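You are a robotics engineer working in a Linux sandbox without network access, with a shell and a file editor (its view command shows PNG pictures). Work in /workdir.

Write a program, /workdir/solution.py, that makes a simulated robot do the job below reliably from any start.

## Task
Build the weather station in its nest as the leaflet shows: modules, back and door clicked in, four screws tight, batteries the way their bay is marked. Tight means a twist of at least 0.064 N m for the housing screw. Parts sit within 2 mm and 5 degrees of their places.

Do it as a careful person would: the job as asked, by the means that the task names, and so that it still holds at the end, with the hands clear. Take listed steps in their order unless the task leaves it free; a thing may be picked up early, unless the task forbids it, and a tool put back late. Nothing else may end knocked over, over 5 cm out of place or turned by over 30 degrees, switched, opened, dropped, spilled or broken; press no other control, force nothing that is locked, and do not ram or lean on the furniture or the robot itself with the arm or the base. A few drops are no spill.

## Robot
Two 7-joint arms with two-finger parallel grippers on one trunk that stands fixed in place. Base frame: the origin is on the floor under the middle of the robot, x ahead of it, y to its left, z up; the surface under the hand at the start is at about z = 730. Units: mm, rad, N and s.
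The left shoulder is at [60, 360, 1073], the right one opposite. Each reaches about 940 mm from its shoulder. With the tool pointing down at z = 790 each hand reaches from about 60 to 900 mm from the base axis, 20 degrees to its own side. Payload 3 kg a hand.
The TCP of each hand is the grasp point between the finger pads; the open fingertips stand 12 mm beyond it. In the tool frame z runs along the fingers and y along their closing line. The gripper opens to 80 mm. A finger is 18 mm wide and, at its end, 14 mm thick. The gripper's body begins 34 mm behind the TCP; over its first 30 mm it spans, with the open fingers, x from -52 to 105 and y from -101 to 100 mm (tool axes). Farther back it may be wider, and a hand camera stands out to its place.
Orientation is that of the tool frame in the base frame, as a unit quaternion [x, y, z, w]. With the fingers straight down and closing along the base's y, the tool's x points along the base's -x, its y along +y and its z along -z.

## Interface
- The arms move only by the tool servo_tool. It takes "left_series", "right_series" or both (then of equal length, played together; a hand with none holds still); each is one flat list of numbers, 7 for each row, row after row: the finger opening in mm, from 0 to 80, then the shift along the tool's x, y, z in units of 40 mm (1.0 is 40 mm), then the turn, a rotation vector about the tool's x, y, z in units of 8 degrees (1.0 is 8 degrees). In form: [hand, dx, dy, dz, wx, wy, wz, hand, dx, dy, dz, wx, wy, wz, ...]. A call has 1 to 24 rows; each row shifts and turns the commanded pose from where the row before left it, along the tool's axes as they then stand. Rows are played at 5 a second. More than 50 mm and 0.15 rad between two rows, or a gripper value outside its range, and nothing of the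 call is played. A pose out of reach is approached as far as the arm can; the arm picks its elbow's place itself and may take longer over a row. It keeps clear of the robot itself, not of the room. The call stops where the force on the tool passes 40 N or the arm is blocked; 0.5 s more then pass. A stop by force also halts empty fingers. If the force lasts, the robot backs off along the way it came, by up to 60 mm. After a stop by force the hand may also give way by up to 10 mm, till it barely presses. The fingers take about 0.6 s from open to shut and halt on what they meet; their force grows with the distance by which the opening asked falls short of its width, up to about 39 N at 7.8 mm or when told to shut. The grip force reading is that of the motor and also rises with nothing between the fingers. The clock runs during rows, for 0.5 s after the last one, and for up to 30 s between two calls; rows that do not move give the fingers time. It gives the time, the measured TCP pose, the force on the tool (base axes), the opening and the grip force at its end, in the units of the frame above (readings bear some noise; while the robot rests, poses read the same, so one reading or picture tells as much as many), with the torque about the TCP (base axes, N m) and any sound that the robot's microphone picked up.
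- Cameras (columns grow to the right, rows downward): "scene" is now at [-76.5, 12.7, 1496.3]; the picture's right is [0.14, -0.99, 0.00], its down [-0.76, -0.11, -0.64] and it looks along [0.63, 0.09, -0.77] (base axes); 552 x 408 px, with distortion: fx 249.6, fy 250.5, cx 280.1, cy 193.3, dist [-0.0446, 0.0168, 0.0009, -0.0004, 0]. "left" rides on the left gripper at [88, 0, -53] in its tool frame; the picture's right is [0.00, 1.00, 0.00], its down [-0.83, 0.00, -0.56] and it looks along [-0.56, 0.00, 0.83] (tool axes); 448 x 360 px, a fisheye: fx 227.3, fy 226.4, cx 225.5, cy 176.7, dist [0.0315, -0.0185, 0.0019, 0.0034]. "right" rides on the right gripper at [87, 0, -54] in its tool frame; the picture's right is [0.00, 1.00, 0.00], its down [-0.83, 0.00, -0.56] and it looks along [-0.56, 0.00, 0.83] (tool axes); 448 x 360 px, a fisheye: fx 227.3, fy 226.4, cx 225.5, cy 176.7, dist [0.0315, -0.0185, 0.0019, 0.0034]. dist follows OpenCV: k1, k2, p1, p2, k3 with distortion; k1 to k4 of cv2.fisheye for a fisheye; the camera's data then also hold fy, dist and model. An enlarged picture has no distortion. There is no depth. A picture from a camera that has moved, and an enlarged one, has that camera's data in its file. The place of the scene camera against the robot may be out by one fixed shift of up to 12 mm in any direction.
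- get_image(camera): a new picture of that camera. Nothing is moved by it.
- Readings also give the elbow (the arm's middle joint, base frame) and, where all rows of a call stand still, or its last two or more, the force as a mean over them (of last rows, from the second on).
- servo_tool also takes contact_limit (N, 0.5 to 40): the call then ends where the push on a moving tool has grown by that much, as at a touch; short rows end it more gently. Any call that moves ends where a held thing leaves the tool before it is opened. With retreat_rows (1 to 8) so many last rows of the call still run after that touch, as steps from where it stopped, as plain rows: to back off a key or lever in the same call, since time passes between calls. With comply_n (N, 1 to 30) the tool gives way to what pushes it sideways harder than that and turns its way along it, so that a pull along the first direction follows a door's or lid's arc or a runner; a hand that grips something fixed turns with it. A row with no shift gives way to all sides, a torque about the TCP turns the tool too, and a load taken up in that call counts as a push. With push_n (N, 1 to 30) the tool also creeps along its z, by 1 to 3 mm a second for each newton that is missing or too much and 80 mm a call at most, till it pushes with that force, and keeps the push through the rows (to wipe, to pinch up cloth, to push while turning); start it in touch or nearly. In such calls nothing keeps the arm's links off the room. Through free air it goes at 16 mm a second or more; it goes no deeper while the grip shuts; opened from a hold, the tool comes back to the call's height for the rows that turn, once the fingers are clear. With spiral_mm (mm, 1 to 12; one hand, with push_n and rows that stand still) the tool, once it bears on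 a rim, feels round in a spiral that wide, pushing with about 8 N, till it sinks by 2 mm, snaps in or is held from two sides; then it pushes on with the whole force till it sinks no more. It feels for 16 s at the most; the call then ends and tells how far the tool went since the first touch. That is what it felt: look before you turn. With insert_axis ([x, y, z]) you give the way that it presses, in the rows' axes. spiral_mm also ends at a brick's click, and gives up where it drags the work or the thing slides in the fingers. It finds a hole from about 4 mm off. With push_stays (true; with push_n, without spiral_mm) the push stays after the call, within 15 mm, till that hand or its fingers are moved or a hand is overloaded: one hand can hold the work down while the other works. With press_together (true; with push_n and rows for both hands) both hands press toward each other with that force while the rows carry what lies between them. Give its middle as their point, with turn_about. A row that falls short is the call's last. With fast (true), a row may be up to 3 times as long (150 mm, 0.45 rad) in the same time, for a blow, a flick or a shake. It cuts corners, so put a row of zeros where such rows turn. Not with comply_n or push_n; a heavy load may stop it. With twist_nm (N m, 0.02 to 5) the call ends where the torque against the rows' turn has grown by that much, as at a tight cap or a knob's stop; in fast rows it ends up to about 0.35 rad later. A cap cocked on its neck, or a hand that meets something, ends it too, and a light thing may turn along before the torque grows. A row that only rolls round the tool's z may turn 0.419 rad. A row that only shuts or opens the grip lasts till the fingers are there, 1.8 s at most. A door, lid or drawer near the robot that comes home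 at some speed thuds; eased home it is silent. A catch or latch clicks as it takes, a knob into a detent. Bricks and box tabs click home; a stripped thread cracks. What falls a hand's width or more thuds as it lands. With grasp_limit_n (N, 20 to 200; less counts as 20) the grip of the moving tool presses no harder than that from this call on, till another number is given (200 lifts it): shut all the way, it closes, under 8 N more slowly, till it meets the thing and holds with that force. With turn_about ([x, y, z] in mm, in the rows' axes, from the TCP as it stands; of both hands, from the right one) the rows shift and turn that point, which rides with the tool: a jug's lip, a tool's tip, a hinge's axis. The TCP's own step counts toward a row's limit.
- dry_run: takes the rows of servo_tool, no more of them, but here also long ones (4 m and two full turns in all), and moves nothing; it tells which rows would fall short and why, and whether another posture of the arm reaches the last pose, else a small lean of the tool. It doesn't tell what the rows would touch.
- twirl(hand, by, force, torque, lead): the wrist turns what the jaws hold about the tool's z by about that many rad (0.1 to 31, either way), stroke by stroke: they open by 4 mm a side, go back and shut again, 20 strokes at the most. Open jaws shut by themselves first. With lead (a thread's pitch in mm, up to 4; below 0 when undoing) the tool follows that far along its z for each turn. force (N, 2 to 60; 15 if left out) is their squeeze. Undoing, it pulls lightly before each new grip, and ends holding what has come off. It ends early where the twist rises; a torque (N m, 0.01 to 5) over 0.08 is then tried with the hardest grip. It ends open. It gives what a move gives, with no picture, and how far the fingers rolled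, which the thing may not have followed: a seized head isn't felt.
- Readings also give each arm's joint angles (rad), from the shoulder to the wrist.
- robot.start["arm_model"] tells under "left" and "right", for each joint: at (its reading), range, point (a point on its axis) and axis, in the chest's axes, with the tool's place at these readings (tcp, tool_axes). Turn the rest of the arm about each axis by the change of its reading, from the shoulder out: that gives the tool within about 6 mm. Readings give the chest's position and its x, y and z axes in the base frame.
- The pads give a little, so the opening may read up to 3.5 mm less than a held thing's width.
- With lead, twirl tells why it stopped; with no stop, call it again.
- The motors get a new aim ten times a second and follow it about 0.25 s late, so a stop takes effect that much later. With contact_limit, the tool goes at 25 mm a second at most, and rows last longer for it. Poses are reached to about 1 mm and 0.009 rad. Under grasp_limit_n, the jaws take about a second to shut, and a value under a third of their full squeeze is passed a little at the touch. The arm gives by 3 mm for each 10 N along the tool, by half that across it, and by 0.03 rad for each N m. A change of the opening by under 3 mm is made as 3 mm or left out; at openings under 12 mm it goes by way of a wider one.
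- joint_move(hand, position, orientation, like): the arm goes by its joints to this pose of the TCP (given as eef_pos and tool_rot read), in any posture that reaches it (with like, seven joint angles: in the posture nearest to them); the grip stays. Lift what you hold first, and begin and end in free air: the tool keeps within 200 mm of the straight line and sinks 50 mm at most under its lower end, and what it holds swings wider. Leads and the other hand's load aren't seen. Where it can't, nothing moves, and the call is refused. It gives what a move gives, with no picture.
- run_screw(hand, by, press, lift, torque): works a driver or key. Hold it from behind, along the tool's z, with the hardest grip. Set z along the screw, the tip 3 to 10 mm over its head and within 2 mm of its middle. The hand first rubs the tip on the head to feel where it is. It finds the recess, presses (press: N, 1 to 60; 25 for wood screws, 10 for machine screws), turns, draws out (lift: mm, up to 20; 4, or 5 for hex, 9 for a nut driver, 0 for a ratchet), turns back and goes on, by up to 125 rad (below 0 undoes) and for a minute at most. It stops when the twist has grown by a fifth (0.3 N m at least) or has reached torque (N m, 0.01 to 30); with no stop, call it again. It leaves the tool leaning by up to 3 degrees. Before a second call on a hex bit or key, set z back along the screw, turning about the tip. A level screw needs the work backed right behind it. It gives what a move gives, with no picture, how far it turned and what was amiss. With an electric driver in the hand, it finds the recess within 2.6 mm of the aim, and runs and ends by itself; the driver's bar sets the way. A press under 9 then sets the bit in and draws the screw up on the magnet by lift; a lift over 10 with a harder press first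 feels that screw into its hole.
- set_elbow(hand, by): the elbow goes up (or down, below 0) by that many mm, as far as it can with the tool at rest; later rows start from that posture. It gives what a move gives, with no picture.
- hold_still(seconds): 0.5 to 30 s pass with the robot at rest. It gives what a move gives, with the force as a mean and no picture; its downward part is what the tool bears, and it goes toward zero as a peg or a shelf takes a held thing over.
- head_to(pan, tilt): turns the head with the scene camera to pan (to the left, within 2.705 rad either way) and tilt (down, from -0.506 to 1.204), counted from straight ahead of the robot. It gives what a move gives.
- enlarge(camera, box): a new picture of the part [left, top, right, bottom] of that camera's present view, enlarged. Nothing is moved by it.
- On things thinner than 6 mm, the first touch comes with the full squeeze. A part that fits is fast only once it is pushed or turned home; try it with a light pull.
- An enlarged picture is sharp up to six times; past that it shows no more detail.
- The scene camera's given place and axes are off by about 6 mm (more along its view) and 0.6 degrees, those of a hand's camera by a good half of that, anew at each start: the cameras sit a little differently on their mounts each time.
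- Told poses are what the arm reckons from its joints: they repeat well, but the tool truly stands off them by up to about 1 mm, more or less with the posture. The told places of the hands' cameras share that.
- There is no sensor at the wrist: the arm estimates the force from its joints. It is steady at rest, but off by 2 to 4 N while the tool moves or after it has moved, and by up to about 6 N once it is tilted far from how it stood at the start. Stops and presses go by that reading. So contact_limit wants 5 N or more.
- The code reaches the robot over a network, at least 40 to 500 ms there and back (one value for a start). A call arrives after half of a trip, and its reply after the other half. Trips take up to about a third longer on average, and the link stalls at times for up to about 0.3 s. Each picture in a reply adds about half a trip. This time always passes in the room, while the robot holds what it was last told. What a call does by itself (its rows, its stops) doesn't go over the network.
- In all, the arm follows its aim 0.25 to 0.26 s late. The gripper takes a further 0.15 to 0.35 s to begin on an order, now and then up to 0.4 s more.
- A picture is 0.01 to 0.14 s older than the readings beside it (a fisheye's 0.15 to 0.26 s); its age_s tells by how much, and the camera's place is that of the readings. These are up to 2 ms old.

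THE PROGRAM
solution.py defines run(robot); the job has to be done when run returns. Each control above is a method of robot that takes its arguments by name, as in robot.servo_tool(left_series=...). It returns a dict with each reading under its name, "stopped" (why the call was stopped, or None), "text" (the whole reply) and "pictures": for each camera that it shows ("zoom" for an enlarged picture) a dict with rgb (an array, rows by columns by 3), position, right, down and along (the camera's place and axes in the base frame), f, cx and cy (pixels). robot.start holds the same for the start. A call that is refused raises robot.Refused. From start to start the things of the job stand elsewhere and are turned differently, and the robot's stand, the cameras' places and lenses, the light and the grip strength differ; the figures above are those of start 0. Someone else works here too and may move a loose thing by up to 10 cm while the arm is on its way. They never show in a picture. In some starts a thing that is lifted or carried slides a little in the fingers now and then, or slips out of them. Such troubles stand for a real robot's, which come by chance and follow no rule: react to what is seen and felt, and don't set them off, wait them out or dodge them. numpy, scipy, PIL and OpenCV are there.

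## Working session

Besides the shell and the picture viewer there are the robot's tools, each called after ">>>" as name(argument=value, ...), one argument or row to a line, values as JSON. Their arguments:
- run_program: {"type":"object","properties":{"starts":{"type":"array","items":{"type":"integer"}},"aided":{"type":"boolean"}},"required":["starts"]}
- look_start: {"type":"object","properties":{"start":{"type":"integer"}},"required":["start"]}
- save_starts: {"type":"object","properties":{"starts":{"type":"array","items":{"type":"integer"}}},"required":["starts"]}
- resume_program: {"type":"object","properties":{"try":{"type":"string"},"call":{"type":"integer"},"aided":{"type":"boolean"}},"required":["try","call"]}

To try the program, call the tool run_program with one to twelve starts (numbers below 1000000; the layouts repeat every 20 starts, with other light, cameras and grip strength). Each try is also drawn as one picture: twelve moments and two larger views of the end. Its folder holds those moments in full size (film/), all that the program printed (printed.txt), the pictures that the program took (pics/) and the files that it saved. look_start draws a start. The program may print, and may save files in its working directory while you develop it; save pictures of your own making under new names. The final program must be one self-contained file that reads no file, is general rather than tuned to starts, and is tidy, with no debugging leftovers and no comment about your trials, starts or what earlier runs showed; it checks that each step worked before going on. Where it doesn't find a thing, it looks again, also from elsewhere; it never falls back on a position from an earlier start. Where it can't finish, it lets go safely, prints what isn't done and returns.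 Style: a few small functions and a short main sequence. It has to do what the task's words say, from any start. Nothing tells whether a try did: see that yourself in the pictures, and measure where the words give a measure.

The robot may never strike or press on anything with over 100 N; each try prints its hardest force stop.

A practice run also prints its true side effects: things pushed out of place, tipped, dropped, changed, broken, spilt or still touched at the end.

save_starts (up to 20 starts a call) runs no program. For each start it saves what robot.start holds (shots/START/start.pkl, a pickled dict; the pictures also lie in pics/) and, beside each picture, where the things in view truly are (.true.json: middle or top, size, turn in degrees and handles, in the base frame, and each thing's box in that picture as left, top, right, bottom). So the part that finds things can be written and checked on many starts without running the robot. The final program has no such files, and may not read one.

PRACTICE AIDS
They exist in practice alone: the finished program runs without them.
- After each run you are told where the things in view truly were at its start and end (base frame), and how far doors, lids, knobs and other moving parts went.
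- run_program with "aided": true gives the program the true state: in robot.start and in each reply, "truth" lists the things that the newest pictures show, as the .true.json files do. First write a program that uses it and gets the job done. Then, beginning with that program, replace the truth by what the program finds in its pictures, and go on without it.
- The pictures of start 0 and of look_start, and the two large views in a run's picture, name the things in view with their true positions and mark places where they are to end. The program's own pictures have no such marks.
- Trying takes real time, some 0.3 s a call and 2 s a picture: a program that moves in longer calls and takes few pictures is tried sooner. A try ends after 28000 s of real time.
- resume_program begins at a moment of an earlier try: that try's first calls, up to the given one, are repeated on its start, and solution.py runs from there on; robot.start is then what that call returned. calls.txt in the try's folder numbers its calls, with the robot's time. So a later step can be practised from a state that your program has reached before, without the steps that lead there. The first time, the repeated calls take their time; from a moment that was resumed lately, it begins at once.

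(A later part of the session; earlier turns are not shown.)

```bash
cd /workdir && cat src/c_*.py src/d_*.py
```

```text
# ------------------------------------------------- seeing

def tones(rgb):
    """Log brightness and two colour contrasts, which a change of light alters little."""
    r, g, b = np.moveaxis(np.log(np.asarray(rgb, np.float32) / 255 + 0.1), -1, 0)
    return np.stack([(r + g + b) / 3, r - g, (r + g) / 2 - b], -1)


def likeness(image, colour):
    """From 0 to 1. A colour spreads in brightness and in tint; nothing is darker than black or brighter than white."""
    tone = tones(COLOURS[colour])
    light, tint = SPREADS.get(colour, (0.35, 0.08 + 0.2 * norm(tone[1:])))
    off = (np.clip(image, np.float32([-1.3, -9, -9]), np.float32([-0.06, 9, 9])) - tone) / np.float32([light, tint, tint])
    return np.exp(-0.5 * (off ** 2).sum(-1))


def bareness(image, *colours):
    return np.max([likeness(image, colour) for colour in colours], axis=0)


def balance(rgb):
    """The gains that make the mat, the bluest large thing in a picture, look as it should."""
    mat = rgb[tones(rgb)[..., 2] <= np.percentile(tones(rgb)[..., 2], 3)]
    for _ in range(2):
        mat = rgb[likeness(tones(rgb * (COLOURS["mat"] / np.median(mat, axis=0))), "mat") > 0.5]
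    return COLOURS["mat"] / np.median(mat, axis=0)


def balanced(rgb, gain):
    """A colour channel that was driven to its limit is taken to be as bright as any."""
    return np.where(rgb > 245, (rgb * gain).max(-1, keepdims=True), rgb * gain)


def patch(middle, half, grain):
    """A level, square grid of points."""
    offsets = np.arange(-int(half / grain), int(half / grain) + 1) * grain
    return np.dstack(np.broadcast_arrays(offsets, -offsets[:, None], 0)) + middle


class View:
    """A pinhole picture with the pose of its camera; what can't be seen in it is NaN."""

    def __init__(self, image, camera, f, centre):
        self.image, self.camera, self.f, self.centre = image, camera, f, np.array(centre)

    def project(self, points, camera=None):
        seen = apply(inv(self.camera if camera is None else camera), points)
        return seen[..., :2] / np.maximum(seen[..., 2:], 5) * self.f + self.centre

    def grain_at(self, points):
        """Millimetres a pixel at that one of the points which is most in view."""
        middlemost = norm(self.project(points) - np.array(self.image.shape[1::-1]) / 2, axis=1).argmin()
        return max(apply(inv(self.camera), points[middlemost])[2], 50) / self.f

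    def sample(self, pixels):
        return cv2.remap(self.image, pixels.astype(np.float32), None, cv2.INTER_LINEAR, borderValue=(np.nan,) * 3)

    def draw(self, shape, pose):
        """Gives for each pixel the index of the solid in it (or -1), and the solids' outlines from far to near."""
        level = apply(inv(pose), self.camera[:3, 3])[2]
        away = [max(solid.corners[:, 2].min() - level, level - solid.corners[:, 2].max()) for solid in shape]
        index, outlines = np.full(self.image.shape[:2], -1, np.int16), {}
        for k in np.argsort(np.negative(away), kind="stable"):
            pixels = self.project(apply(pose, shape[k].corners)).astype(np.float32)
            hull = cv2.convexHull(pixels, returnPoints=False)[:, 0]
            cv2.fillConvexPoly(index, np.rint(pixels[hull] * 16).astype(np.int32), int(k), shift=4)
            outlines[k] = shape[k].corners[hull]
        return index, outlines

    def hide(self, shape, pose):
        hidden = (self.draw(shape, pose)[0] >= 0).astype(np.uint8)
        self.image[cv2.dilate(hidden, np.ones((5, 5))) > 0] = np.nan

    def from_above(self, middle, half, grain):
        """The view redrawn true to scale (grain in mm a pixel) for the level square round middle."""
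        grid, n = patch(middle, half, grain), int(half / grain)
        dx, dy, height = self.camera[:3, 3] - middle
        camera = at(*self.camera[:3, 3]) @ turn(x=180)
        return View(self.sample(self.project(grid)), camera, height / grain, (n + dx / grain, n - dy / grain))


def extent(shape):
    """The middle of a shape and its radius about it."""
    corners = corners_of(shape)
    middle = (corners.min(0) + corners.max(0)) / 2
    return middle, norm(corners - middle, axis=1).max()


def is_long(shape):
    return extent(shape)[1] > 45


def is_tiny(shape):
    return extent(shape)[1] < 10


def resemblance(like, index, shape):
    """For each place in the likeness maps: how well all colours of the drawn shape stand out there, and
    its silhouette from the bare bench."""
    around = cv2.dilate((index >= 0).astype(np.uint8), np.ones((7, 7))) > 0

    def contrast(image, mask):
        stencil = mask / mask.sum() - (around & ~mask) / (around & ~mask).sum()
        return np.maximum(cv2.matchTemplate(image, np.float32(stencil), cv2.TM_CCORR), 0)

    colours = np.array([solid.colour for solid in shape] + [""])[index]
    masks = {colour: colours == colour for colour in set(like) - {"mirror"} if (colours == colour).sum() > 24}
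    weights = {colour: mask.sum() ** 0.3 for colour, mask in masks.items()}
    mean = sum(weights[c] * np.log(contrast(like[c], masks[c]) + 0.04) for c in masks) / sum(weights.values())
    return np.cbrt(np.exp(2 * mean) * (contrast(like["thing"], index >= 0) + 0.15))


def search(view, shape, poses, reach):
    """Slides the shape level by up to reach from each of the poses; gives (score, pose) of the best places."""
    middle, radius = extent(shape)
    spot, grain = apply(poses[0], middle), max(radius / 22, 0.55)
    small, large = view.from_above(spot, 26 * grain, grain), view.from_above(spot, reach + 26 * grain, grain)
    like = {solid.colour: np.nan_to_num(likeness(large.image, solid.colour)) for solid in shape}
    like["thing"] = np.nan_to_num(1 - bareness(large.image, *BENCH[:2 if "white" in like else 3]))
    scores = np.array([resemblance(like, small.draw(shape, pose)[0], shape) for pose in poses])
    best, half = scores.max(0), len(scores[0]) // 2
    rows, columns = np.nonzero((best == cv2.dilate(best, np.ones((31, 31)))) & (best > 0.17))
    return [(best[r, c], at((c - half) * grain, (half - r) * grain) @ poses[scores[:, r, c].argmax()])
            for r, c in zip(rows, columns)]


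def aloneness(view, shape, pose):
    """From 0 to 1: how bare the bench is in a band just outside the shape.

    A tiny one must instead stand out from a band that is even, whatever it lies on, and not be white print."""
    outside = view.draw(shape, pose)[0] < 0
    gap = cv2.distanceTransform(np.uint8(outside), cv2.DIST_L2, 3) * view.grain_at(apply(pose, corners_of(shape)))
    band = view.image[(abs(gap - 2.5) < 1) & np.isfinite(view.image[..., 0])]
    if not len(band) or outside.all():
        return 0.0
    if not is_tiny(shape):
        return np.sqrt(np.mean(bareness(band, *BENCH) > 0.3))
    ground, inside = np.median(band, axis=0), view.image[~outside]
    even = np.mean(norm((band - ground) / (0.25, 0.06, 0.06), axis=1) < 1)
    distinct = np.mean(norm((inside - ground) / (0.15, 0.06, 0.06), axis=1) > 1)
    return even * min(distinct, 2 * np.mean(bareness(inside, "white", "cream") < 0.3) - 0.4)


def outline_points(view, shape, pose, spacing):
    """Points on the visible outlines, with their outward normals and the tones expected on either side."""
    index, outlines = view.draw(shape, pose)
    points, tangents, owners = [], [], []
    for k, corners in outlines.items():
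        if shape[k].colour != "mirror":
            loop = np.vstack([corners, corners[:1]])
            steps = np.diff(loop, axis=0)
            way = np.r_[0, np.cumsum(norm(steps, axis=1))]
            marks = np.arange(spacing / 2, way[-1], spacing)
            points.append(np.stack([np.interp(marks, way, axis) for axis in loop.T], 1))
            tangents.append(steps[np.searchsorted(way, marks) - 1])
            owners += [k] * len(marks)
    points, owners = np.vstack(points), np.array(owners, int)
    pixels = view.project(apply(pose, points))
    along = view.project(apply(pose, points + np.vstack(tangents) / 1000)) - pixels
    normals = along[:, ::-1] * [1, -1] / (norm(along, axis=1, keepdims=True) + 1e-9)
    inside, outside = (index[tuple(np.clip(np.rint(pixels + s * normals), 0, np.array(index.shape[::-1]) - 1)
                                   .astype(int).T[::-1])] for s in (-1.5, 2))
    order = np.r_[np.argsort(list(outlines)), -1]
    tone = np.vstack([tones([COLOURS[solid.colour] for solid in shape]), [np.nan] * 3])
    keep = (inside == owners) & (order[outside] < order[owners]) & (tone[outside] != tone[owners]).any(1)
    return points[keep], normals[keep], tone[owners][keep], tone[outside][keep]


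@dataclass
class Edges:
    """Points of a shape, and the lines in a picture on which they were found."""
    view: View
    points: np.ndarray
    normals: np.ndarray
    found: np.ndarray
    grain: float
    sought: int

    def misfit(self, pose, camera=None):
        return ((self.view.project(apply(pose, self.points), camera) - self.found) * self.normals).sum(1) * self.grain


def find_edges(view, shape, pose, reach):
    """Looks up to reach mm to either side of the shape's outlines for the step in tone that belongs there."""
    grain = view.grain_at(apply(pose, corners_of(shape)))
    points, normals, inside, outside = outline_points(view, shape, pose, 4 * grain)
    if not len(points):
        return Edges(view, points, normals, normals, grain, 0)
    span = int(reach / grain) + 4
    across, pixels = np.arange(-span, span + 1), view.project(apply(pose, points))
    lines = pixels[:, None] + across[:, None] * normals[:, None]
    profiles = sum(view.sample(lines + s * normals[:, None, ::-1] * [1, -1]) for s in (-1.3, 0, 1.3)) / 3
    seen = np.isfinite(profiles[:, span - 3:span + 4]).all((1, 2))
    contrast = np.where(np.isnan(outside), profiles[:, -3:].mean(1), outside) - inside
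    contrast /= norm(contrast, axis=1, keepdims=True) + 1e-6
    slope = np.nan_to_num((gaussian_filter1d(profiles, 1, axis=1, order=1, truncate=2.5) * contrast[:, None]).sum(2))
    left, mid, right = slope[:, :-2], slope[:, 1:-1], slope[:, 2:]
    foreign = np.nan_to_num(norm(np.roll(profiles, 3, axis=1) - inside[:, None], axis=2), nan=1)
    trust = np.exp(-(across / span) ** 2) / (1 + (2 * foreign) ** 2)
    merit = (mid > left) * (mid >= right) * (mid > 0.02) * np.sqrt(abs(mid)) * trust[:, 1:-1]
    rows = np.nonzero(seen & (merit.max(1) > 0))[0]
    peak = rows, merit[rows].argmax(1)
    offset = across[1:-1][peak[1]] + (right - left)[peak] / (4 * mid - 2 * left - 2 * right)[peak]
    return Edges(view, points[rows], normals[rows], pixels[rows] + offset[:, None] * normals[rows], grain, seen.sum())


def solve(misfits, start, freedom, reach):
    """Least squares in which stray misfits count little, and each picture as much as twelve good to 0.15 mm."""
    for _ in range(4):
        now = misfits(start)
        weights = np.hstack([np.sqrt(12 / max(len(m), 50) / (1 + (4 * m / reach) ** 2)) / 0.15 for m in now])
        slopes = [(np.hstack(misfits(start + step)) - np.hstack(now)) / 0.001 for step in np.eye(len(start)) * 0.001]
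        start = start - np.linalg.lstsq(np.vstack([(slopes * weights).T, np.diag(1 / freedom)]),
                                        np.r_[np.hstack(now) * weights, start / freedom], rcond=None)[0]
    return start


def fit(views, shape, guess, freedom, reaches=(4, 3, 2, 1.2, 0.8, 0.8)):
    """The pose whose outlines suit the views best, and the share of them that is really seen there.

    freedom tells how far the guess may be out in base x, y, z and about them."""
    pivot = at(*apply(guess, extent(shape)[0]))
    six = np.zeros(6)

    def posed(six):
        return pivot @ nudge(six) @ inv(pivot) @ guess

    for reach in reaches:
        edges = [find_edges(view, shape, posed(six), reach) for view in views]
        six = solve(lambda six: [e.misfit(posed(six)) for e in edges], six, freedom, reach)
    hits = sum((abs(e.misfit(posed(six))) < 0.25 + e.grain / 2).sum() for e in edges)
    return posed(six), hits / max(sum(e.sought for e in edges), 20)


def best_fit(views, shape, guesses, freedom):
    """The fit from the first guess that turns out well; a later one must be clearly better to count."""
    best = guesses[0], 0.0
    for guess in guesses:
        if best[1] < 0.65 and (new := fit(views, shape, guess, freedom))[1] > best[1] + 0.08:
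            best = new
    return best


def best_match(view, shape, poses, reach):
    if not (matches := search(view, shape, poses, reach)):
        raise Trouble("it is not to be seen")
    return max(matches, key=lambda match: match[0])[1]


def share_of(views, points, *colours):
    """The share of these points that some view shows in one of the colours, or that none shows at all."""
    shown = np.vstack([view.sample(view.project(points)[None]) for view in views])
    return 1 - np.mean(np.fmax.reduce(bareness(shown, *colours)) < 0.3)


def find_inserts(view, station):
    """The station's brass inserts, each taken to be the middle of the yellow within 17 mm of where it should be."""
    points, found = [], []
    for hole in HOLES:
        pixels = view.project(apply(station, patch((*hole, 32), 17, 0.5)))
        yellow = view.sample(pixels)[..., 2] > 0.4
        if yellow.sum() > 15:
            points += [(*hole, 32)] * 2
            found += [np.median(pixels[yellow], axis=0)] * 2
    normals = np.tile(np.eye(2), (len(points) // 2, 1))
    return Edges(view, np.reshape(points, (-1, 3)), normals, np.reshape(found, (-1, 2)), 150 / view.f, 0)


def calibrate(views, station):
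    """The correction to a hand camera's told pose, and the station's pose, from views all round the station."""
    told = [view.camera for view in views]
    freedom = np.array([5, 5, 5, 0.4, 0.4, 0.4, 20, 20, 0.01, 0.1, 0.1, 5])
    twelve = np.zeros(12)

    def misfits(twelve):
        return [e.misfit(station @ nudge(twelve[6:]), camera @ nudge(twelve[:6])) for e, camera in zip(edges, told)]

    for count, reach in [(4, 40), (8, 20), (12, 10), (12, 5), (12, 1.5), (12, 1.2), (12, 0.8)]:
        pose = station @ nudge(twelve[6:])
        for view, camera in zip(views, told):
            view.camera = camera @ nudge(twelve[:6])
        edges = [find_inserts(view, pose) if reach > 2 else find_edges(view, FRONT, pose, reach)
                 for view in views[:count]]
        twelve = solve(misfits, twelve, freedom, reach)
    return nudge(twelve[:6]), station @ nudge(twelve[6:])
# ------------------------------------------------- how each part is handled

@dataclass
class Grip:
    """Where the fingertips go on a part, to "fit" it, to "pass" it to the other hand, or only to "shift" it.

    width is the opening that is read in the hold; slack, how much higher the fingers may be held up."""
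    role: str
    tips: np.ndarray
    width: float
    opening: float
    slack: float = 2.0


def fitting(point, yaw, width, frame=np.eye(4)):
    """A grip from above, with the hand either way round."""
    return [Grip("fit", frame @ hand_at(point, yaw + flip), width, min(width + 11, 80)) for flip in (0, 180)]


def tipped(along, tilt):
    """The level frame at this point of the z axis of a part that lies tipped about its x."""
    return at(z=along) @ turn(x=-tilt)


def passing(tilt, along, depth, width, yaws=(-90,)):
    """A grip from above on a tipped part, which leaves room for the grip that fits it."""
    return [Grip("pass", tipped(along, tilt) @ hand_at((0, 0, -depth), yaw), width, width + 11, 1.5) for yaw in yaws]


def resting(shape, *tilts):
    """The shape's poses over the origin of a level top, tipped about its x by these angles."""
    outlines = [apply(turn(x=tilt), corners_of(shape))[:, 1:] for tilt in tilts]
    return [(shape, at(0, -(yz.min(0) + yz.max(0))[0] / 2, -yz[:, 1].min()) @ turn(x=tilt))
            for yz, tilt in zip(outlines, tilts)]


@dataclass
class Part:
    """stop: how far over its seat the part is let go; slack: how much higher it may be held up and yet be in.

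    spin: the smallest turn about its z that leaves it the same.
    rests: the ways it may be laid out, each with what is then seen; tumbles: further ways after a fall."""
    name: str
    shape: list
    grips: list
    stop: float
    slack: float
    spin: int = 360
    rests: list = None
    tumbles: tuple = ()


glass = Part("display glass", GLASS, fitting((0, -4.7, 0.5), 90, 42.2), 10, 1.7)
backlight = Part("backlight", BACKLIGHT, fitting((0, -4.7, 0.5), 90, 42.2), 7, 1.7)
speaker = Part("speaker", SPEAKER,
               fitting((0, 0, 9.2), 0, 13) + passing(119, -5, 7, 25) + passing(180, 4, 0, 25),
               0, 2.1, spin=30, tumbles=(119, 180))
board = Part("main board", BOARD, fitting((0, 26, 3), 90, 17.2), 0, 2)
keys = Part("key block", KEYS,
            fitting((0, 0, 6), 90, 38.7) + passing(90, -5, 4, 38.7) + passing(180, 8, 0, 11, (0,)),
            0, 1.7, spin=180, tumbles=(90, 180))
radio = Part("radio module", RADIO,
             fitting((0, 0, 5), 90, 29) + passing(90, -5.8, 6, 29) + passing(-90, -5.8, 6, 29, (90,))
             + passing(180, 6, 0, 17, (0, 180)),
             1, 1.4, tumbles=(90, -90, 180))
pressure = Part("pressure module", PRESSURE,
                fitting((0, 0, 5.4), 90, 13.2) + passing(90, -5.5, 5, 13.2) + passing(180, 3, 0, 13.2, (0,)),
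                1, 1.4, spin=90, rests=resting(PRESSURE, 0, 90), tumbles=(180,))
back = Part("back", BACK, fitting((0, 10, 10), 90, 71), 1.5, 0.9)
screw = Part("screw", SCREW,
             fitting((0, 0, 11.8), 90, 6) + passing(80, -2, 1.2, 2) + passing(180, 7, 0, 2, (0,)),
             4, 3.5, spin=30, rests=[(RACKED, at(z=4))] + resting(SCREW, 80), tumbles=(0, 180))
battery = Part("battery", BATTERY, fitting((0, 0, -1.8), 90, 12.8, tipped(0, 90)), 15.3, 1.5, rests=resting(BATTERY, 90))
door = Part("battery door", DOOR, fitting((0, 0, 2.6), 90, 2), 1.3, 1.5, spin=180)
driver = Part("screwdriver", DRIVER, fitting((0, 0, 162.5), 90, 33.2) + passing(86.5, 126, 12, 28),
              0, 0, spin=90, rests=resting(DRIVER, 86.5))


@dataclass
class Base:
    """What a part is fitted to, and its pose in the station."""
    shape: list
    pose: np.ndarray


@dataclass
class Seat:
    """A part's pose on its base, and where the fingertips are when they have clicked it home."""
    part: Part
    base: Base
    pose: np.ndarray
    press: np.ndarray = None


IN_FRONT, ON_BOARD, IN_BACK = Base(FRONT, at()), Base(BOARD, at(0, -3.15, 12.2)), Base(BACK, at(z=11))
HOUSING_SEATS = [
    Seat(glass, IN_FRONT, at(0, 15, 3.5)),
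    Seat(backlight, IN_FRONT, at(0, 15, 6.5)),
    Seat(speaker, IN_FRONT, at(0, -96, 4)),
    Seat(board, IN_FRONT, ON_BOARD.pose),
    Seat(keys, ON_BOARD, at(0, 1, 1.6)),
    Seat(radio, ON_BOARD, at(0, -28, 1.6), hand_at((0, -28, 13.6), 90)),
    Seat(pressure, ON_BOARD, at(0, -55.9, 1.6), hand_at((0, -55.9, 13.6), 90)),
    Seat(back, IN_FRONT, IN_BACK.pose, hand_at((0, 20, 35), 90))]
SCREW_SEATS = [Seat(screw, IN_BACK, at(*hole, 12)) for hole in HOLES]
DOOR_SEAT = Seat(door, IN_BACK, at(0, 66.6, 21.7), hand_at((0, 66.6, 27.7), 0))
BAY_X, BAY_Y = (-9.1, 9.1), 66.5
```

```bash
cd /workdir && cat src/e_*.py src/f_*.py
```

```text
# ------------------------------------------------- the robot

TIP = 12.0
TABLE = 730.0
MAT = TABLE + 8
CLEAR = TABLE + 63


def camera_of(picture):
    camera = at(*picture["position"])
    camera[:3, :3] = Rotation.from_matrix(np.c_[picture["right"], picture["down"], picture["along"]]).as_matrix()
    return camera


class Camera:
    """carrier gives the told pose of what the camera rides on.

    Told poses are put right by a correction in the camera's frame, and a shift that the carrier shares."""

    def __init__(self, robot, name, carrier):
        self.robot, self.name, self.carrier = robot, name, carrier
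        self.lens = robot.get_image(camera=name)["pictures"][name]
        self.mount = inv(carrier()) @ camera_of(self.lens)
        self.shift, self.correction = np.eye(4), np.eye(4)
        self.gain = balance(self.lens["rgb"])

    def look(self, points, margin):
        """An enlarged view of these points, and of margin mm round them."""
        seen = apply(inv(self.shift @ self.carrier() @ self.mount @ self.correction), np.atleast_2d(points))
        distance = norm(seen, axis=1, keepdims=True)
        if self.lens.get("model") == "fisheye":
            rays = seen[:, :2] / norm(seen[:, :2], axis=1, keepdims=True) * np.arccos(seen[:, 2:] / distance)
        else:
            rays = seen[:, :2] / seen[:, 2:]
        centre, size = np.array([self.lens["cx"], self.lens["cy"]]), np.array(self.lens["rgb"].shape[1::-1])
        low = np.clip(centre + self.lens["f"] * (rays - margin / distance).min(0), 0, size - 40)
        high = np.clip(centre + self.lens["f"] * (rays + margin / distance).max(0), low + 40, size)
        picture = self.robot.enlarge(camera=self.name, box=[int(v) for v in (*low, *high)])["pictures"]["zoom"]
        return View(tones(balanced(picture["rgb"], self.gain)), self.shift @ camera_of(picture) @ self.correction,
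                    picture["f"], (picture["cx"], picture["cy"]))


@dataclass
class Load:
    """A held part, and its pose in the tool frame: now, and as it was gripped."""
    part: Part
    grip: Grip
    pose: np.ndarray
    gripped: np.ndarray = None

    @property
    def slip(self):
        """Where the fingertips ought to be on the part, seen from where they are."""
        return at(z=-TIP) @ self.pose @ self.grip.tips

    def corners(self):
        return apply(self.pose, corners_of(self.part.shape))


class Arm:
    def __init__(self, cell, name, side):
        self.cell, self.name, self.side = cell, name, side
        self.shoulder = np.array([60, 360 * side, 1073])
        self.camera = Camera(cell.robot, name, self.told_pose)
        self.jaws, self.load, self.posture = min(self.width, 80), None, None

    def reading(self, name):
        return self.cell.reply[f"{self.name}_{name}"]

    def told_pose(self):
        pose = at(*self.reading("eef_pos"))
        pose[:3, :3] = Rotation.from_quat(self.reading("tool_rot")).as_matrix()
        return pose

    @property
    def pose(self):
        return self.camera.shift @ self.told_pose()

    @property
    def width(self):
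        return self.reading("opening")

    @property
    def other(self):
        return self.cell.arms[self.side > 0]

    @property
    def wound_up(self):
        """Whether the shoulder's joints have drifted far from the posture that they first had at home."""
        return abs(self.reading("joint angles")[2] - self.posture[2]) > 0.6

    def bearing(self, tool):
        dx, dy, _ = tool[:3, 3] - self.shoulder
        return np.degrees(np.arctan2(dy, dx))

    def easy_yaw(self, tool):
        """The yaw in the middle of the wrist's range, with the tool at this place."""
        return self.bearing(tool) - 45 * self.side

    def twist(self, tool):
        return abs(wrap(yaw_of(tool) - self.easy_yaw(tool)))

    def stretch(self, tool):
        """How far the arm's wrist is from its shoulder."""
        wrist = apply(tool, [0, 0, -207]) - self.shoulder
        along = wrist @ tool[:3, 2]
        return np.hypot(along, norm(wrist - along * tool[:3, 2]) - 88)

    def outline(self):
        """Corners of the fingertips, then points round the gripper's body."""
        body = rect(104, 202) + rect(104, 70) + rect(50, 60, 80)
        return np.vstack([prism("", rect(18, self.jaws + 28), TIP).corners, prism("", body, -34).corners])

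    def reaches(self, tool):
        """Whether the tool gets there, clear of the mat, the walls, and the leaflet and tall boxes behind the mat."""
        x, y, z = (apply(tool, self.outline()) - (*self.cell.station[:2, 3], TABLE)).T
        room = np.minimum(195 + 0.78 * z, 212 + np.maximum(y + 405, 0))
        return self.stretch(tool) < 712 and (x < room).all() and abs(y + 40).max() < 650 and z[4:].min() > 16

    def within_reach(self, tool):
        inward = (self.shoulder - tool[:3, 3]) * [1, 1, 0]
        return next(near for near in (at(*inward * share) @ tool for share in np.arange(0, 1, 0.01))
                    if self.reaches(near))

    def overhang(self, tool):
        """How far the hand, turned like this, and its load hang below the TCP."""
        corners = np.vstack([self.outline(), self.load.corners()]) if self.load else self.outline()
        return -(corners @ tool[2, :3]).min()

    def clear_height(self, tool):
        return CLEAR + self.overhang(tool)

    def over(self, tool):
        """That pose, raised to the height at which hand and load clear the work."""
        return at(z=self.clear_height(tool) - tool[2, 3]) @ tool

    def play(self, rows, **options):
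        series = [float(value) for row in rows for value in (self.jaws, *row)]
        return self.cell.call("servo_tool", **{self.name + "_series": series}, **options)

    def move(self, *goals, unwind=False):
        """Goes through these poses in straight lines; with unwind, to the last one the wrist's easy way round."""
        def station(pose, yaw_near):
            lean, yaw = lean_and_yaw(pose @ DOWN)
            return np.r_[pose[:3, 3], lean[:2], wrap(yaw, yaw_near)]

        roll = np.degrees(self.reading("joint angles")[6])
        path = [station(self.pose, self.bearing(self.pose) + self.side * roll)]
        for goal in goals:
            end = station(goal, path[-1][5])
            if unwind and abs(end[5] - self.easy_yaw(goal)) > 186:
                end = station(goal, self.easy_yaw(goal))
            way = end - path[-1]
            rows = int(max(norm(way[:3]) / 45, (norm(way[3:5]) + abs(way[5])) / 8.3)) + 1
            path += list(np.linspace(path[-1], end, rows + 1)[1:])
        poses = [at(*p[:3]) @ turn(*p[3:5]) @ turn(z=p[5]) @ DOWN for p in path]
        steps = [inv(a) @ b for a, b in zip(poses, poses[1:])]
        rows = [np.r_[step[:3, 3] / 40, rotvec(step) / 8] for step in steps] + [np.zeros(6)] * min(len(steps), 3)
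        options = dict(contact_limit=30) if self.cell.wary else {}
        for k in range(0, len(rows), 24):
            if stopped := self.play(rows[k:k + 24], **options)["stopped"]:
                self.cell.wary |= "force" in stopped
                raise Trouble(f"the {self.name} hand was stopped: {stopped}")

    def is_at(self, goal):
        error = inv(goal) @ self.pose
        return norm(error[:3, 3]) < 4 and norm(rotvec(error)) < 2

    def go(self, *goals, unwind=False):
        """Moves, and makes sure that the hand arrives."""
        self.move(*goals, unwind=unwind)
        for _ in range(4):
            if not self.is_at(goals[-1]):
                self.move(goals[-1])
        if not self.is_at(goals[-1]):
            raise Trouble(f"the {self.name} hand fell short of its aim")

    def rise(self):
        if (missing := self.clear_height(self.pose) - self.pose[2, 3]) > 5:
            self.go(at(z=missing) @ self.pose)

    def in_the_open(self, tool):
        """That pose, moved away from what stands behind the work, and with a load also from the bench's edge."""
        x = tool[0, 3] - self.cell.station[0, 3]
        return at(x=np.clip(x, -100 if self.load else None, 95) - x) @ tool

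    def fly(self, goal):
        """Goes to a pose over the top of the work; far moves and turns are made in the open."""
        self.rise()
        start, level = self.pose, max(self.clear_height(self.pose), self.clear_height(goal), goal[2, 3])
        path = [at(z=max(level - start[2, 3], 0)) @ start, at(z=level - goal[2, 3]) @ goal, goal]
        if norm(rotvec(inv(start) @ goal)) > 10 or norm((goal - start)[:2, 3]) > 80 or self.twist(goal) > 150:
            path[1:2] = map(self.in_the_open, path)
        self.go(*[b for a, b in zip([start] + path, path) if not np.allclose(a, b)] or [goal], unwind=True)

    def travel(self, goal):
        if not self.other.load:
            self.other.park()
        self.fly(goal)

    def park(self):
        """Takes the hand out of the way, and unwinds the shoulder there."""
        home = self.in_the_open(hand_at((380, 520 * self.side, 950), -30 * self.side))
        if not self.is_at(home):
            self.fly(home)
        self.posture = self.posture or list(self.reading("joint angles"))
        if self.wound_up:
            with contextlib.suppress(self.cell.robot.Refused):
                self.cell.call("joint_move", hand=self.name, position=self.reading("eef_pos"),
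                               orientation=self.reading("tool_rot"), like=self.posture)

    def lower(self, goal, start, up=UP):
        """Goes in short steps from start mm before the goal to it; gives how far before it the hand was held up."""
        self.go(at(*up * start) @ goal)
        for height in np.linspace(start, 0, int(start / 3.5) + 2)[1:]:
            self.move(at(*up * height) @ goal)
            left = (self.pose - goal)[:3, 3] @ up
            if left > height + 2:
                break
        if left > height + 1:
            self.move(at(*up * (left - height)) @ self.pose)
        return left

    def press(self):
        """Pushes harder by steps till a catch clicks, easing off whatever would drag the work sideways."""
        start = self.pose
        for options in [dict(push_n=force) for force in (8, 14, 20, 25, 30, 30)] + [{}, {}]:
            if not self.cell.clicked:
                force = np.array(self.reading("contact_force"))
                dx, dy, _ = ((start - self.pose)[:3, 3] + 0.15 * force) @ start[:3, :3]
                self.play([np.array([dx, dy, 0 if options else 1.2, 0, 0, 0]) / 40] + [np.zeros(6)] * 5, **options)

    def roll(self, angle, step):
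        rows = int(abs(angle) / step) + 1
        self.play([np.array([0, 0, 0, 0, 0, angle / rows / 8])] * rows)

    def grip(self, jaws):
        self.jaws = jaws
        self.play([np.zeros(6)])

    def holds(self):
        return bool(self.load) and self.width > max(self.load.grip.width - 4, 0.6)

    def close_on(self, part, grip, pose):
        """Shuts the fingers, which centre the part and square it up, and notes how it then lies in them."""
        self.grip(0)
        slip = Load(part, grip, inv(self.pose) @ pose).slip
        held = at(slip[0, 3], 0, slip[2, 3] + TIP) @ turn(y=rotvec(slip)[1]) @ inv(grip.tips)
        self.load = Load(part, grip, held, held)
        if not self.holds() or self.width > grip.opening - 6:
            self.release()
            raise Trouble(f"the {part.name} was not gripped")

    def release(self):
        self.load = None
        self.grip(min(self.width + 10, 80))

    def look(self, points, margin):
        view = self.camera.look(points, margin)
        view.hide(fingers(self.width), self.pose)
        return view

    def check_load(self, *details):
        """Measures how the part really lies in the fingers, looking closely at these points of it.

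        Tells whether that is known; of a tiny part, which shows little, the grip itself tells enough."""
        load, shape = self.load, self.load.part.shape
        if not self.holds():
            raise Trouble(f"the {load.part.name} has slipped out")
        views = [self.look(apply(self.pose @ load.pose, points), 12) for points in (corners_of(shape), *details)]
        for view in views:
            view.camera = self.camera.mount @ self.camera.correction
        slides = [at(), at(z=5), at(z=10), turn(x=2), turn(x=-2), turn(y=4), turn(y=-4), turn(y=12), turn(y=-12)]
        guesses = [load.gripped] + [slide @ load.pose for slide in slides if not is_tiny(shape)]
        pose, quality = best_fit(views, shape, guesses, np.array([0.4, 0.2, 1.2, 0.4, 2, 0.6]))
        if clear := quality > (0.5 if is_tiny(shape) else 0.35):
            load.pose = pose
        return clear or is_tiny(shape)


class Cell:
    """The robot, and what it knows of the workplace."""

    def __init__(self, robot):
        self.robot, self.clicked, self.wary = robot, False, False
        self.station = at(570, 0, TABLE + 15)
        self.seated, self.blocked, self.last_seen, self.first_taken = [], [], {}, {}
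        self.call("head_to", pan=0, tilt=0.8)
        self.head = Camera(robot, "scene", at)
        self.arms = [Arm(self, "left", 1), Arm(self, "right", -1)]

    def call(self, tool, **arguments):
        self.reply = getattr(self.robot, tool)(**arguments)
        self.clicked |= "snap" in self.reply["text"]
        return self.reply

    def park(self):
        for arm in sorted(self.arms, key=lambda arm: -arm.pose[2, 3]):
            arm.park()
# ------------------------------------------------- finding things

def square(middle, half):
    return np.array([(*corner, 0) for corner in rect(2 * half, 2 * half)]) + middle


def middle_of(shape, pose):
    return apply(pose, extent(shape)[0])


def in_nest(cell, points, margin=0):
    return (abs(apply(inv(cell.station), points)[..., :2]) < (50 + margin, 125 + margin)).all(-1)


def hover(arm, point, yaw, extra=0.0, aside=np.eye(4)):
    """Brings the hand over a point, or as near to that as it gets."""
    tool = hand_at((*point[:2], 0), yaw) @ aside
    arm.travel(arm.within_reach(at(z=arm.clear_height(tool) + extra) @ tool))


def feel_level(arm, station):
    """How much higher than expected the shut fingers meet the nest's plate."""
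    tool = hand_at(apply(station, (-48, 40, TIP + 1.3)), 0)
    arm.grip(0)
    arm.travel(at(z=50) @ tool)
    excess = arm.lower(at(z=-6) @ tool, 15) - 6
    arm.rise()
    return excess


def spot_station(cell):
    cell.park()
    view = cell.head.look(square(cell.station[:3, 3], 330), 0)
    return best_match(view, NEST, [cell.station @ turn(z=yaw) for yaw in range(-40, 41, 4)], 220)


def get_bearings(cell):
    """Finds the station, and corrects each camera and hand so that all of them have it at the same place."""
    seen = cell.station = spot_station(cell)
    for arm in cell.arms:
        arm.grip(60)
        hover(arm, cell.station[:3, 3], 0, 130)
        view = arm.look(apply(cell.station, corners_of(NEST)), 50)
        rough = best_match(view, NEST, [cell.station @ turn(z=yaw) for yaw in range(-6, 7, 2)], 60)
        views = [view for yaw in (0, -90, -180) for view in close_views(arm, FRONT, rough, yaw * arm.side)]
        correction, station = calibrate(views, rough)
        if fit(views, FRONT, station, np.ones(6))[1] < 0.5:
            raise Trouble("the station is not seen clearly")
        if arm is cell.arms[0]:
            cell.station = station
        excess = feel_level(arm, station) * UP
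        arm.camera.correction = arm.camera.correction @ at(*excess @ views[0].camera[:3, :3]) @ correction
        arm.camera.shift = at(*(cell.station - station)[:3, 3] - excess) @ arm.camera.shift
    cell.head.shift = at(*(cell.station - seen)[:3, 3]) @ cell.head.shift


@dataclass
class Sighting:
    """What is seen of a part, where, and how sure that is."""
    shape: list
    pose: np.ndarray
    score: float = 0.0

    @property
    def middle(self):
        return middle_of(self.shape, self.pose)


def likeliest(sightings, count):
    """The best of these that lie apart."""
    best = []
    for new in sorted(sightings, key=lambda sighting: -sighting.score):
        if len(best) < count and all(norm((new.middle - old.middle)[:2]) > 8 for old in best):
            best.append(new)
    return best


def leeway(shape):
    """How far a guess at a loose thing may be out. A tiny one shows too little to tell its height and slant."""
    return np.array([4, 4, 0.1, 0.3, 0.3, 8] if is_tiny(shape) else [4, 4, 3, 3, 3, 6])


def sightings(cell, view, part, spots, reach):
    """Where round the spots the view seems to show a loose part of this kind.

    One that has been in hand may have fallen: it may lie any way up, and on the station."""
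    view, fallen = copy.deepcopy(view), part.name in cell.first_taken
    view.hide(FLOOR, at(*cell.station[:3, 3]))
    for other, pose in cell.seated:
        if other is part:
            view.hide(part.shape, cell.station @ pose)
    for name, other in cell.last_seen.items():
        if name != part.name:
            view.hide(other.shape, other.pose)
    rests, places = part.rests or resting(part.shape, 0), [(*spot[:2], MAT) for spot in spots]
    if fallen:
        rests = rests + resting(part.shape, *part.tumbles)
        places += [(x, y, z + dz) for x, y, z in places if in_nest(cell, (x, y, z), reach) for dz in (14, 28, 42)]
    else:
        view.image[view.draw(NEST, cell.station)[0] == 0] = np.nan
    found = []
    for shape, rest in rests:
        yaws = range(0, 360, 4 if is_long(shape) else 10)
        matches = [Sighting(shape, pose, score) for place in places for score, pose in
                   search(view, shape, [at(*place) @ turn(z=yaw) @ rest for yaw in yaws], reach)]
        for seen in likeliest(matches, 25):
            on_station = fallen and in_nest(cell, seen.middle, 10)
            seen.score *= 0.8 if on_station and not is_tiny(shape) else aloneness(view, shape, seen.pose)
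            found += [seen] * (shape is not RACKED or not on_station)
    found = sorted(found, key=lambda seen: -seen.score)[:12]
    for seen in found:
        seen.score *= np.sqrt(fit([view], seen.shape, seen.pose, np.array([3, 3, 3, 4, 4, 6]), (3, 2, 1.2, 0.8))[1])
    return found


def likely_spots(cell, part):
    """Where the part was last, then where the head's camera seems to show it, then all over the bench.

    That camera hardly shows a tiny part, which is first looked for in front of the station."""
    if part.name in cell.last_seen:
        yield cell.last_seen[part.name].middle
        del cell.last_seen[part.name]
    tiles = [apply(cell.station, (x, y, -7)) for y in (0, -220, 220, -440, 440) for x in (-110, 110)]
    if is_tiny(part.shape):
        yield tiles[0]
    cell.park()
    views = [cell.head.look(square(tile, 115 + extent(part.shape)[1]), 0) for tile in tiles]
    found = [seen for view, tile in zip(views, tiles) for seen in sightings(cell, view, part, [tile], 115)]
    yield from [seen.middle for seen in likeliest(found, 3)] + tiles


def close_views(arm, shape, pose, yaw):
    """Two views of a thing, or of each end of a long one, with the hand turned as it will work there."""
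    corners, middle = corners_of(shape), extent(shape)[0]
    length = np.eye(3)[np.ptp(corners, axis=0).argmax()] * (np.ptp(corners, axis=0).max() / 2 - 25)
    views = []
    for spot in apply(pose, [middle - length, middle + length] if is_long(shape) else [middle]):
        for extra, aside in ((20, at(-55, 25)), (0, at())):
            hover(arm, spot, yaw, extra, aside)
            views.append(arm.look(spot, 48))
    return views


def varied(shape, pose, moves):
    pivot = at(*middle_of(shape, pose))
    return [pivot @ move @ inv(pivot) @ pose for move in moves]


def identify(views, guess, eye):
    """Checks in close views what was seen from the eye; it may lie higher or lower, and aslant unless it is tiny."""
    shape, middle = guess.shape, guess.middle
    sight = (middle - eye) / (middle - eye)[2]
    tilts = [(0, 0)] if is_tiny(shape) else [(0, 0), (14, 0), (-14, 0), (0, 14), (0, -14)]
    moves = [at(*dz * sight) @ turn(*tilt) for tilt in tilts for dz in (0, -8, 8, 4)]
    pose, quality = best_fit(views, shape, varied(shape, guess.pose, moves), leeway(shape))
    if is_tiny(shape):
        alone = np.mean([aloneness(view, shape, pose) for view in views])
        return Sighting(shape, pose, 1.5 * quality * alone + min(guess.score, 0.3) / 2)
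    moves = [at(), at(4), at(-4), at(0, 4), at(0, -4), turn(z=12), turn(z=-12)]
    for _ in range(2):
        pose, quality = best_fit(views, shape, varied(shape, pose, moves), leeway(shape))
    return Sighting(shape, pose, quality - 0.03)


def find(cell, part):
    """A loose part, and views of what lies round it."""
    for spot in likely_spots(cell, part):
        arm = min(cell.arms, key=lambda arm: norm(spot - arm.shoulder))
        hover(arm, spot, arm.bearing(at(*spot)), 90)
        wide = arm.look(square(spot, 115 + extent(part.shape)[1]), 0)
        guesses = [cell.last_seen[part.name]] if part.name in cell.last_seen else []
        guesses += sightings(cell, wide, part, patch(spot, 80, 80).reshape(-1, 3), 42)
        least = 0.1 if is_tiny(part.shape) else 0.07
        for guess in likeliest([guess for guess in guesses if guess.score > least], 3):
            views = close_views(arm, guess.shape, guess.pose, arm.bearing(at(*guess.middle)))
            seen = max((identify(views, rival, wide.camera[:3, 3]) for rival in guesses
                        if norm((rival.middle - guess.middle)[:2]) < 12), key=lambda seen: seen.score)
            if seen.score > 0.5:
                cell.last_seen[part.name] = Sighting(seen.shape, seen.pose)
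                for view in [wide, *views]:
                    view.hide(seen.shape, seen.pose)
                return seen, [wide, *views]
    raise Lost(f"no {part.name} is to be found")


def locate(arm, seat, yaw):
    """Measures the seat's base from where the hand will work; gives the seat's pose."""
    cell, base = arm.cell, seat.base
    guess = cell.station @ base.pose
    shape, pose = (base.shape, guess) if is_long(seat.part.shape) else (seat.part.shape, guess @ seat.pose)
    views = close_views(arm, shape, pose, yaw)
    pose, quality = fit(views, base.shape, guess, np.array([3, 3, 1.5, 0.2, 0.2, 1]))
    if quality < 0.3:
        cell.station = spot_station(cell)
        raise Trouble("the station is not where it was")
    cell.station = pose @ inv(base.pose)
    return pose @ seat.pose
```

```bash
cd /workdir && cat src/g_*.py
```

```text
# ------------------------------------------------- handling things

@dataclass
class Way:
    """A way to pick a part up; placer is the arm that will then fit it, if it needn't be shifted first."""
    part: Part
    shape: list
    pose: np.ndarray
    grip: Grip
    arm: Arm
    pitch: float
    placer: Arm = None

    @property
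    def tool(self):
        tips = self.pose @ self.grip.tips
        corner = 9 * abs(np.sin(np.radians(self.pitch)))
        return at(z=corner) @ hand_at(tips[:3, 3], yaw_of(tips)) @ turn(y=self.pitch) @ at(z=-TIP)

    @property
    def last_grip(self):
        return self.grip if self.grip.role == "fit" else self.part.grips[0]


def placing_tool(arm, part, held, goal):
    """The tool's pose that brings a part held like this to the goal, the easiest way round."""
    turns = (0, 180) if part.spin <= 180 else (0,)
    return min((goal @ turn(z=yaw) @ inv(held) for yaw in turns), key=arm.twist)


def planned_tool(arm, way, goal):
    return placing_tool(arm, way.part, at(z=TIP) @ inv(way.last_grip.tips), goal)


def shifting_grips(seen):
    """Grips from above all round a part, whichever way it lies, in which both pads meet it where it is widest."""
    corners = apply(seen.pose, corners_of(seen.shape))
    heading = np.degrees(np.arctan2(seen.pose[1, 0], seen.pose[0, 0]))
    for yaw in range(0, 360, 10):
        frame = hand_at((*seen.middle[:2], corners[:, 2].min() + 1), heading + yaw)
        x, y, z = apply(inv(frame), corners).T
        sides = x[y < y.min() + 0.5], x[y > y.max() - 0.5]
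        for along in np.linspace(-1, 1, 7) * (0.3 * np.ptp(x) + 4):
            if np.ptp(y) < 70 and all(side.min() - 6.5 < along < side.max() + 6.5 for side in sides):
                tips = frame @ at(along, (y.min() + y.max()) / 2)
                yield Grip("shift", inv(seen.pose) @ tips, 0, np.ptp(y) + 9, max(np.ptp(z) / 2, 1.5))


def ways_to_take(cell, part, seen, goal):
    grips = [(grip, spin) for grip in part.grips for spin in range(0, 360, part.spin)]
    for (grip, spin), arm in itertools.product(grips + [(grip, 0) for grip in shifting_grips(seen)], cell.arms):
        pose = seen.pose @ turn(z=spin)
        upright = -(pose @ grip.tips)[2, 2]
        ways = (Way(part, seen.shape, pose, grip, arm, pitch) for pitch in (0, 10, -10, 20, -20, 30, -30))
        if way := upright > 0.9 and next((way for way in ways if arm.reaches(way.tool)), None):
            placer, least = {"fit": (arm, 0.99), "pass": (arm.other, 0.96)}.get(grip.role, (None, 2))
            if upright > least and not way.pitch and placer.reaches(planned_tool(placer, way, goal)):
                way.placer = placer
            yield way


def finger_room(way, height):
    """Points in the room that the open fingers need at this height over their tips; they thicken upward."""
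    offsets = way.grip.opening / 2 + np.linspace(-1, 15 + 0.56 * height, 9)
    return apply(way.tool, [(x, y, TIP - height) for x in range(-10, 11, 5) for y in np.r_[offsets, -offsets]])


def crowding(way, views):
    """The share of the room for the fingers that other things take up."""
    cell, tips = way.arm.cell, finger_room(way, 0)
    knuckles = np.vstack([finger_room(way, height) for height in (8, 16, 24, 32)])
    bottom = apply(way.pose, corners_of(way.shape))[:, 2].min()
    if bottom < MAT + 4 and in_nest(cell, tips, 6).any():
        return 0.5
    for name, other in cell.last_seen.items():
        points = apply(inv(other.pose), knuckles)
        if name != way.part.name and any(((points > solid.corners.min(0)) & (points < solid.corners.max(0))).all(1).any()
                                         for solid in other.shape):
            return 0.5
    low = [colour for colour, top in (("wood", 0), ("mat", MAT), ("cream", MAT + 10)) if top < bottom + 4]
    return 1 - share_of(views, tips, *low)


def effort(way, views, goals):
    """Lower for ways that lead straight to the goals, with room for the fingers and an easy wrist."""
    tool, placer, cell = way.tool, way.placer, way.arm.cell
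    failures = sum((tool[:3, 1] @ other[:3, 1]) ** 4 for other in cell.blocked if norm((tool - other)[:3, 3]) < 15)
    crowded = crowding(way, views)
    cost = (min(10 * np.sqrt(crowded), 4.5) + crowded + 3 * failures + abs(way.pitch) / 20
            + (way.arm.twist(tool) / 180) ** 4)
    if not placer:
        off_middle = norm((apply(tool, (0, 0, TIP)) - middle_of(way.shape, way.pose))[:2])
        return cost + 2 + way.arm.stretch(tool) / 1000 + way.grip.opening / 100 + off_middle / 25
    ends = [planned_tool(placer, way, goal) for goal in goals]
    return (cost + (placer.twist(ends[0]) / 180) ** 4 + max(map(placer.stretch, [tool, *ends])) / 1000
            + 0.5 * np.mean([not placer.reaches(end) for end in ends]))


def choose(cell, part, goals):
    """Finds a part and a way to bring it to the first goal; if it lies badly, it is laid down elsewhere first."""
    for _ in range(4):
        seen, views = find(cell, part)
        ways = list(ways_to_take(cell, part, seen, goals[0]))
        if not ways:
            raise Lost(f"the {part.name} lies where no hand can take it")
        way = min(ways, key=lambda way: effort(way, views, goals))
        if way.placer and not in_nest(cell, seen.middle):
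            return way
        spots = free_spots(cell, part, seen.pose)
        take(way)
        lay_aside(way.arm, spots)
    raise Trouble(f"the {part.name} can't be brought to lie well")


def take(way):
    """Measures the part anew from where the hand will grip it, and lifts it."""
    arm, part = way.arm, way.part
    arm.grip(way.grip.opening)
    views = close_views(arm, way.shape, way.pose, yaw_of(way.tool))
    way.pose, quality = fit(views, way.shape, way.pose, leeway(way.shape) * 0.6)
    if quality < 0.25:
        raise Trouble(f"the {part.name} is no longer where it was")
    arm.travel(arm.over(way.tool))
    arm.cell.blocked.append(way.tool)
    height = np.ptp(apply(way.pose, corners_of(part.shape))[:, 2])
    if arm.lower(way.tool, max(height + 10, 32)) > way.grip.slack:
        raise Trouble(f"the fingers have no room at the {part.name}")
    arm.close_on(part, way.grip, way.pose)
    arm.cell.blocked.pop()
    arm.cell.first_taken.setdefault(part.name, way)
    arm.rise()
    arm.check_load()


def free_spots(cell, part, pose=None):
    """Spots of bare mat, each with the room that there is round it."""
    cell.park()
    view = cell.head.look(apply(cell.station, [(x, y, -7) for x in (-190, 150) for y in (-420, 420)]), 60)
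    if pose is not None:
        view.hide(part.shape, pose)
    rings = [prism("", disc(radius), 0).corners for radius in np.arange(3, extent(part.shape)[1] + 45, 3)]
    spots = [apply(cell.station, (x, y, -7)) for x in range(-150, 101, 25) for y in range(-375, 376, 25)]
    return [(spot, np.cumprod([share_of([view], spot + ring, "mat") for ring in rings]).mean()) for spot in spots]


def set_down(arm, spots):
    """Lays the load on the freest spot that both hands reach."""
    def tool_at(spot):
        tool = hand_at(spot, arm.easy_yaw(at(*spot))) @ turn(y=np.clip(-rotvec(arm.load.slip)[1], -18, 18))
        return at(z=arm.overhang(tool)) @ tool

    def cost(choice):
        stretch = max(hand.stretch(tool_at(choice[0])) for hand in arm.cell.arms)
        return -choice[1] + max(stretch - 600, 0) / 10000 + (stretch > 690)

    lay(arm, tool_at(min(spots, key=cost)[0]))


def lay(arm, tool):
    """Lowers the load till it lies, about where the tool has this pose, and lets go."""
    arm.travel(arm.over(tool))
    arm.lower(at(z=-2) @ tool, 14)
    let_go(arm)
    arm.rise()


def let_go(arm):
    arm.cell.last_seen[arm.load.part.name] = Sighting(arm.load.part.shape, arm.pose @ arm.load.pose)
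    arm.release()


def hand_over(giver, grip):
    """The hand with the grip for passing is held level; the other one meets it from above, or from across."""
    taker, part = giver.other, giver.load.part
    level_arm, level_grip = (taker, grip) if grip.role == "pass" else (giver, giver.load.grip)
    level = turn(x=-90 * level_arm.side) @ hand_at((0, 0, 0), -90 * level_arm.side)
    meeting = at(giver.cell.station[0, 3] - 100, 0, 930) @ level @ inv(level_grip.tips)
    giver.travel(meeting @ inv(giver.load.pose))
    giver.move(meeting @ inv(giver.load.pose))
    pose = giver.pose @ giver.load.pose
    tool = pose @ grip.tips @ at(z=-TIP)
    taker.grip(grip.opening)
    taker.travel(tool @ at(z=-60))
    try:
        if taker.lower(tool, 20, -tool[:3, 2]) > grip.slack:
            raise Trouble(f"the fingers have no room at the {part.name}")
        taker.close_on(part, grip, pose)
        giver.release()
    finally:
        empty = giver if taker.load else taker
        empty.go(empty.pose @ at(x=8))
        empty.go(empty.pose @ at(z=-60))
        empty.park()


def fetch(way):
    take(way)
    if way.placer is not way.arm:
        hand_over(way.arm, way.last_grip)


def put_back(arm):
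    """Lays the load down where it lay at first."""
    way = arm.cell.first_taken[arm.load.part.name]
    if arm.wound_up:
        arm.park()
    arm.check_load()
    if (arm.load.grip.role, way.grip.role) == ("fit", "pass"):
        hand_over(arm, way.grip)
        arm = arm.other
    lay(arm, way.pose @ inv(arm.load.pose))


def lay_aside(arm, spots=None):
    """Long things go back where they came from, small ones onto a free spot."""
    if is_long(arm.load.part.shape) and arm.cell.first_taken[arm.load.part.name].placer:
        put_back(arm)
    else:
        set_down(arm, spots or free_spots(arm.cell, arm.load.part))


def bring_over(arm, goal):
    """Carries the load over its goal; gives the tool's pose that puts it there.

    The load is checked askew, so that the edges of the housing aren't taken for its own."""
    part = arm.load.part
    tool = placing_tool(arm, part, arm.load.pose, goal)
    arm.travel(arm.over(min((tool @ turn(z=yaw) for yaw in (-15, 15)), key=arm.twist)))
    clear = arm.check_load()
    slip = arm.load.slip
    if not clear or abs(slip[0, 3]) > 5 or abs(slip[2, 3]) > 3 or norm(rotvec(slip)) > 7:
        raise Trouble(f"the {part.name} has slid in the fingers")
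    tool = placing_tool(arm, part, arm.load.pose, goal)
    arm.go(arm.over(tool))
    return tool


def insert(arm, goal):
    """Lowers the load into its seat; where it is held up, it is lifted and aimed anew."""
    part, arm.cell.clicked = arm.load.part, False
    for aside in [(0, 0)] * 2 + disc(0.8)[::6] + disc(1.6)[2::4]:
        excess = arm.lower(at(*aside, part.stop - 1.5) @ bring_over(arm, goal), 16) - 1.5
        if excess < part.slack or arm.cell.clicked:
            return
    raise Trouble(f"the {part.name} does not go in")


def slant_in(arm, goal):
    """Lowers a battery plus end first, and slides that end up to the wall so that the other one clears the rim."""
    insert(arm, goal @ at(z=-2.2) @ turn(x=7))
    arm.move(at(*goal[:3, 2] * 3.7) @ arm.pose)


def click_home(arm, tips):
    """Presses a part home with the shut fingers."""
    tool = min((tips @ turn(z=yaw) @ at(z=-TIP) for yaw in (0, 180)), key=arm.twist)
    arm.rise()
    arm.grip(0)
    arm.travel(arm.over(tool))
    arm.lower(tool, 12)
    arm.press()
    if not arm.cell.clicked:
        raise Trouble("it does not click home")


def thread(arm, goal):
    """Turns a screw most of the way in with the fingers, three quarters of a turn at a time."""
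    start = hand_at(goal[:3, 3] + (14.5 + TIP) * UP, arm.easy_yaw(goal) + 135)
    for _ in range(6):
        arm.go(start, unwind=True)
        arm.grip(0)
        if not 4.5 < arm.width < 9:
            raise Trouble("the screw does not stand in its hole")
        arm.roll(270, 15)
        arm.release()
        arm.roll(-wrap(yaw_of(start) - yaw_of(arm.pose), 135), 23)


def check_seated(arm, part, goal, yaw):
    """A part without a catch must be seen to lie in its seat, and square."""
    arm.rise()
    arm.grip(50)
    pose, quality = fit(close_views(arm, part.shape, goal, yaw), part.shape, goal, np.array([2, 2, 1.5, 1, 1, 2]))
    offset = middle_of(part.shape, pose) - middle_of(part.shape, goal)
    if quality < 0.25 or norm(rotvec(inv(goal) @ pose)) > 4 or norm(offset[:2]) > 2.5 or offset[2] > 3:
        raise Trouble(f"the {part.name} is not in its seat")
```

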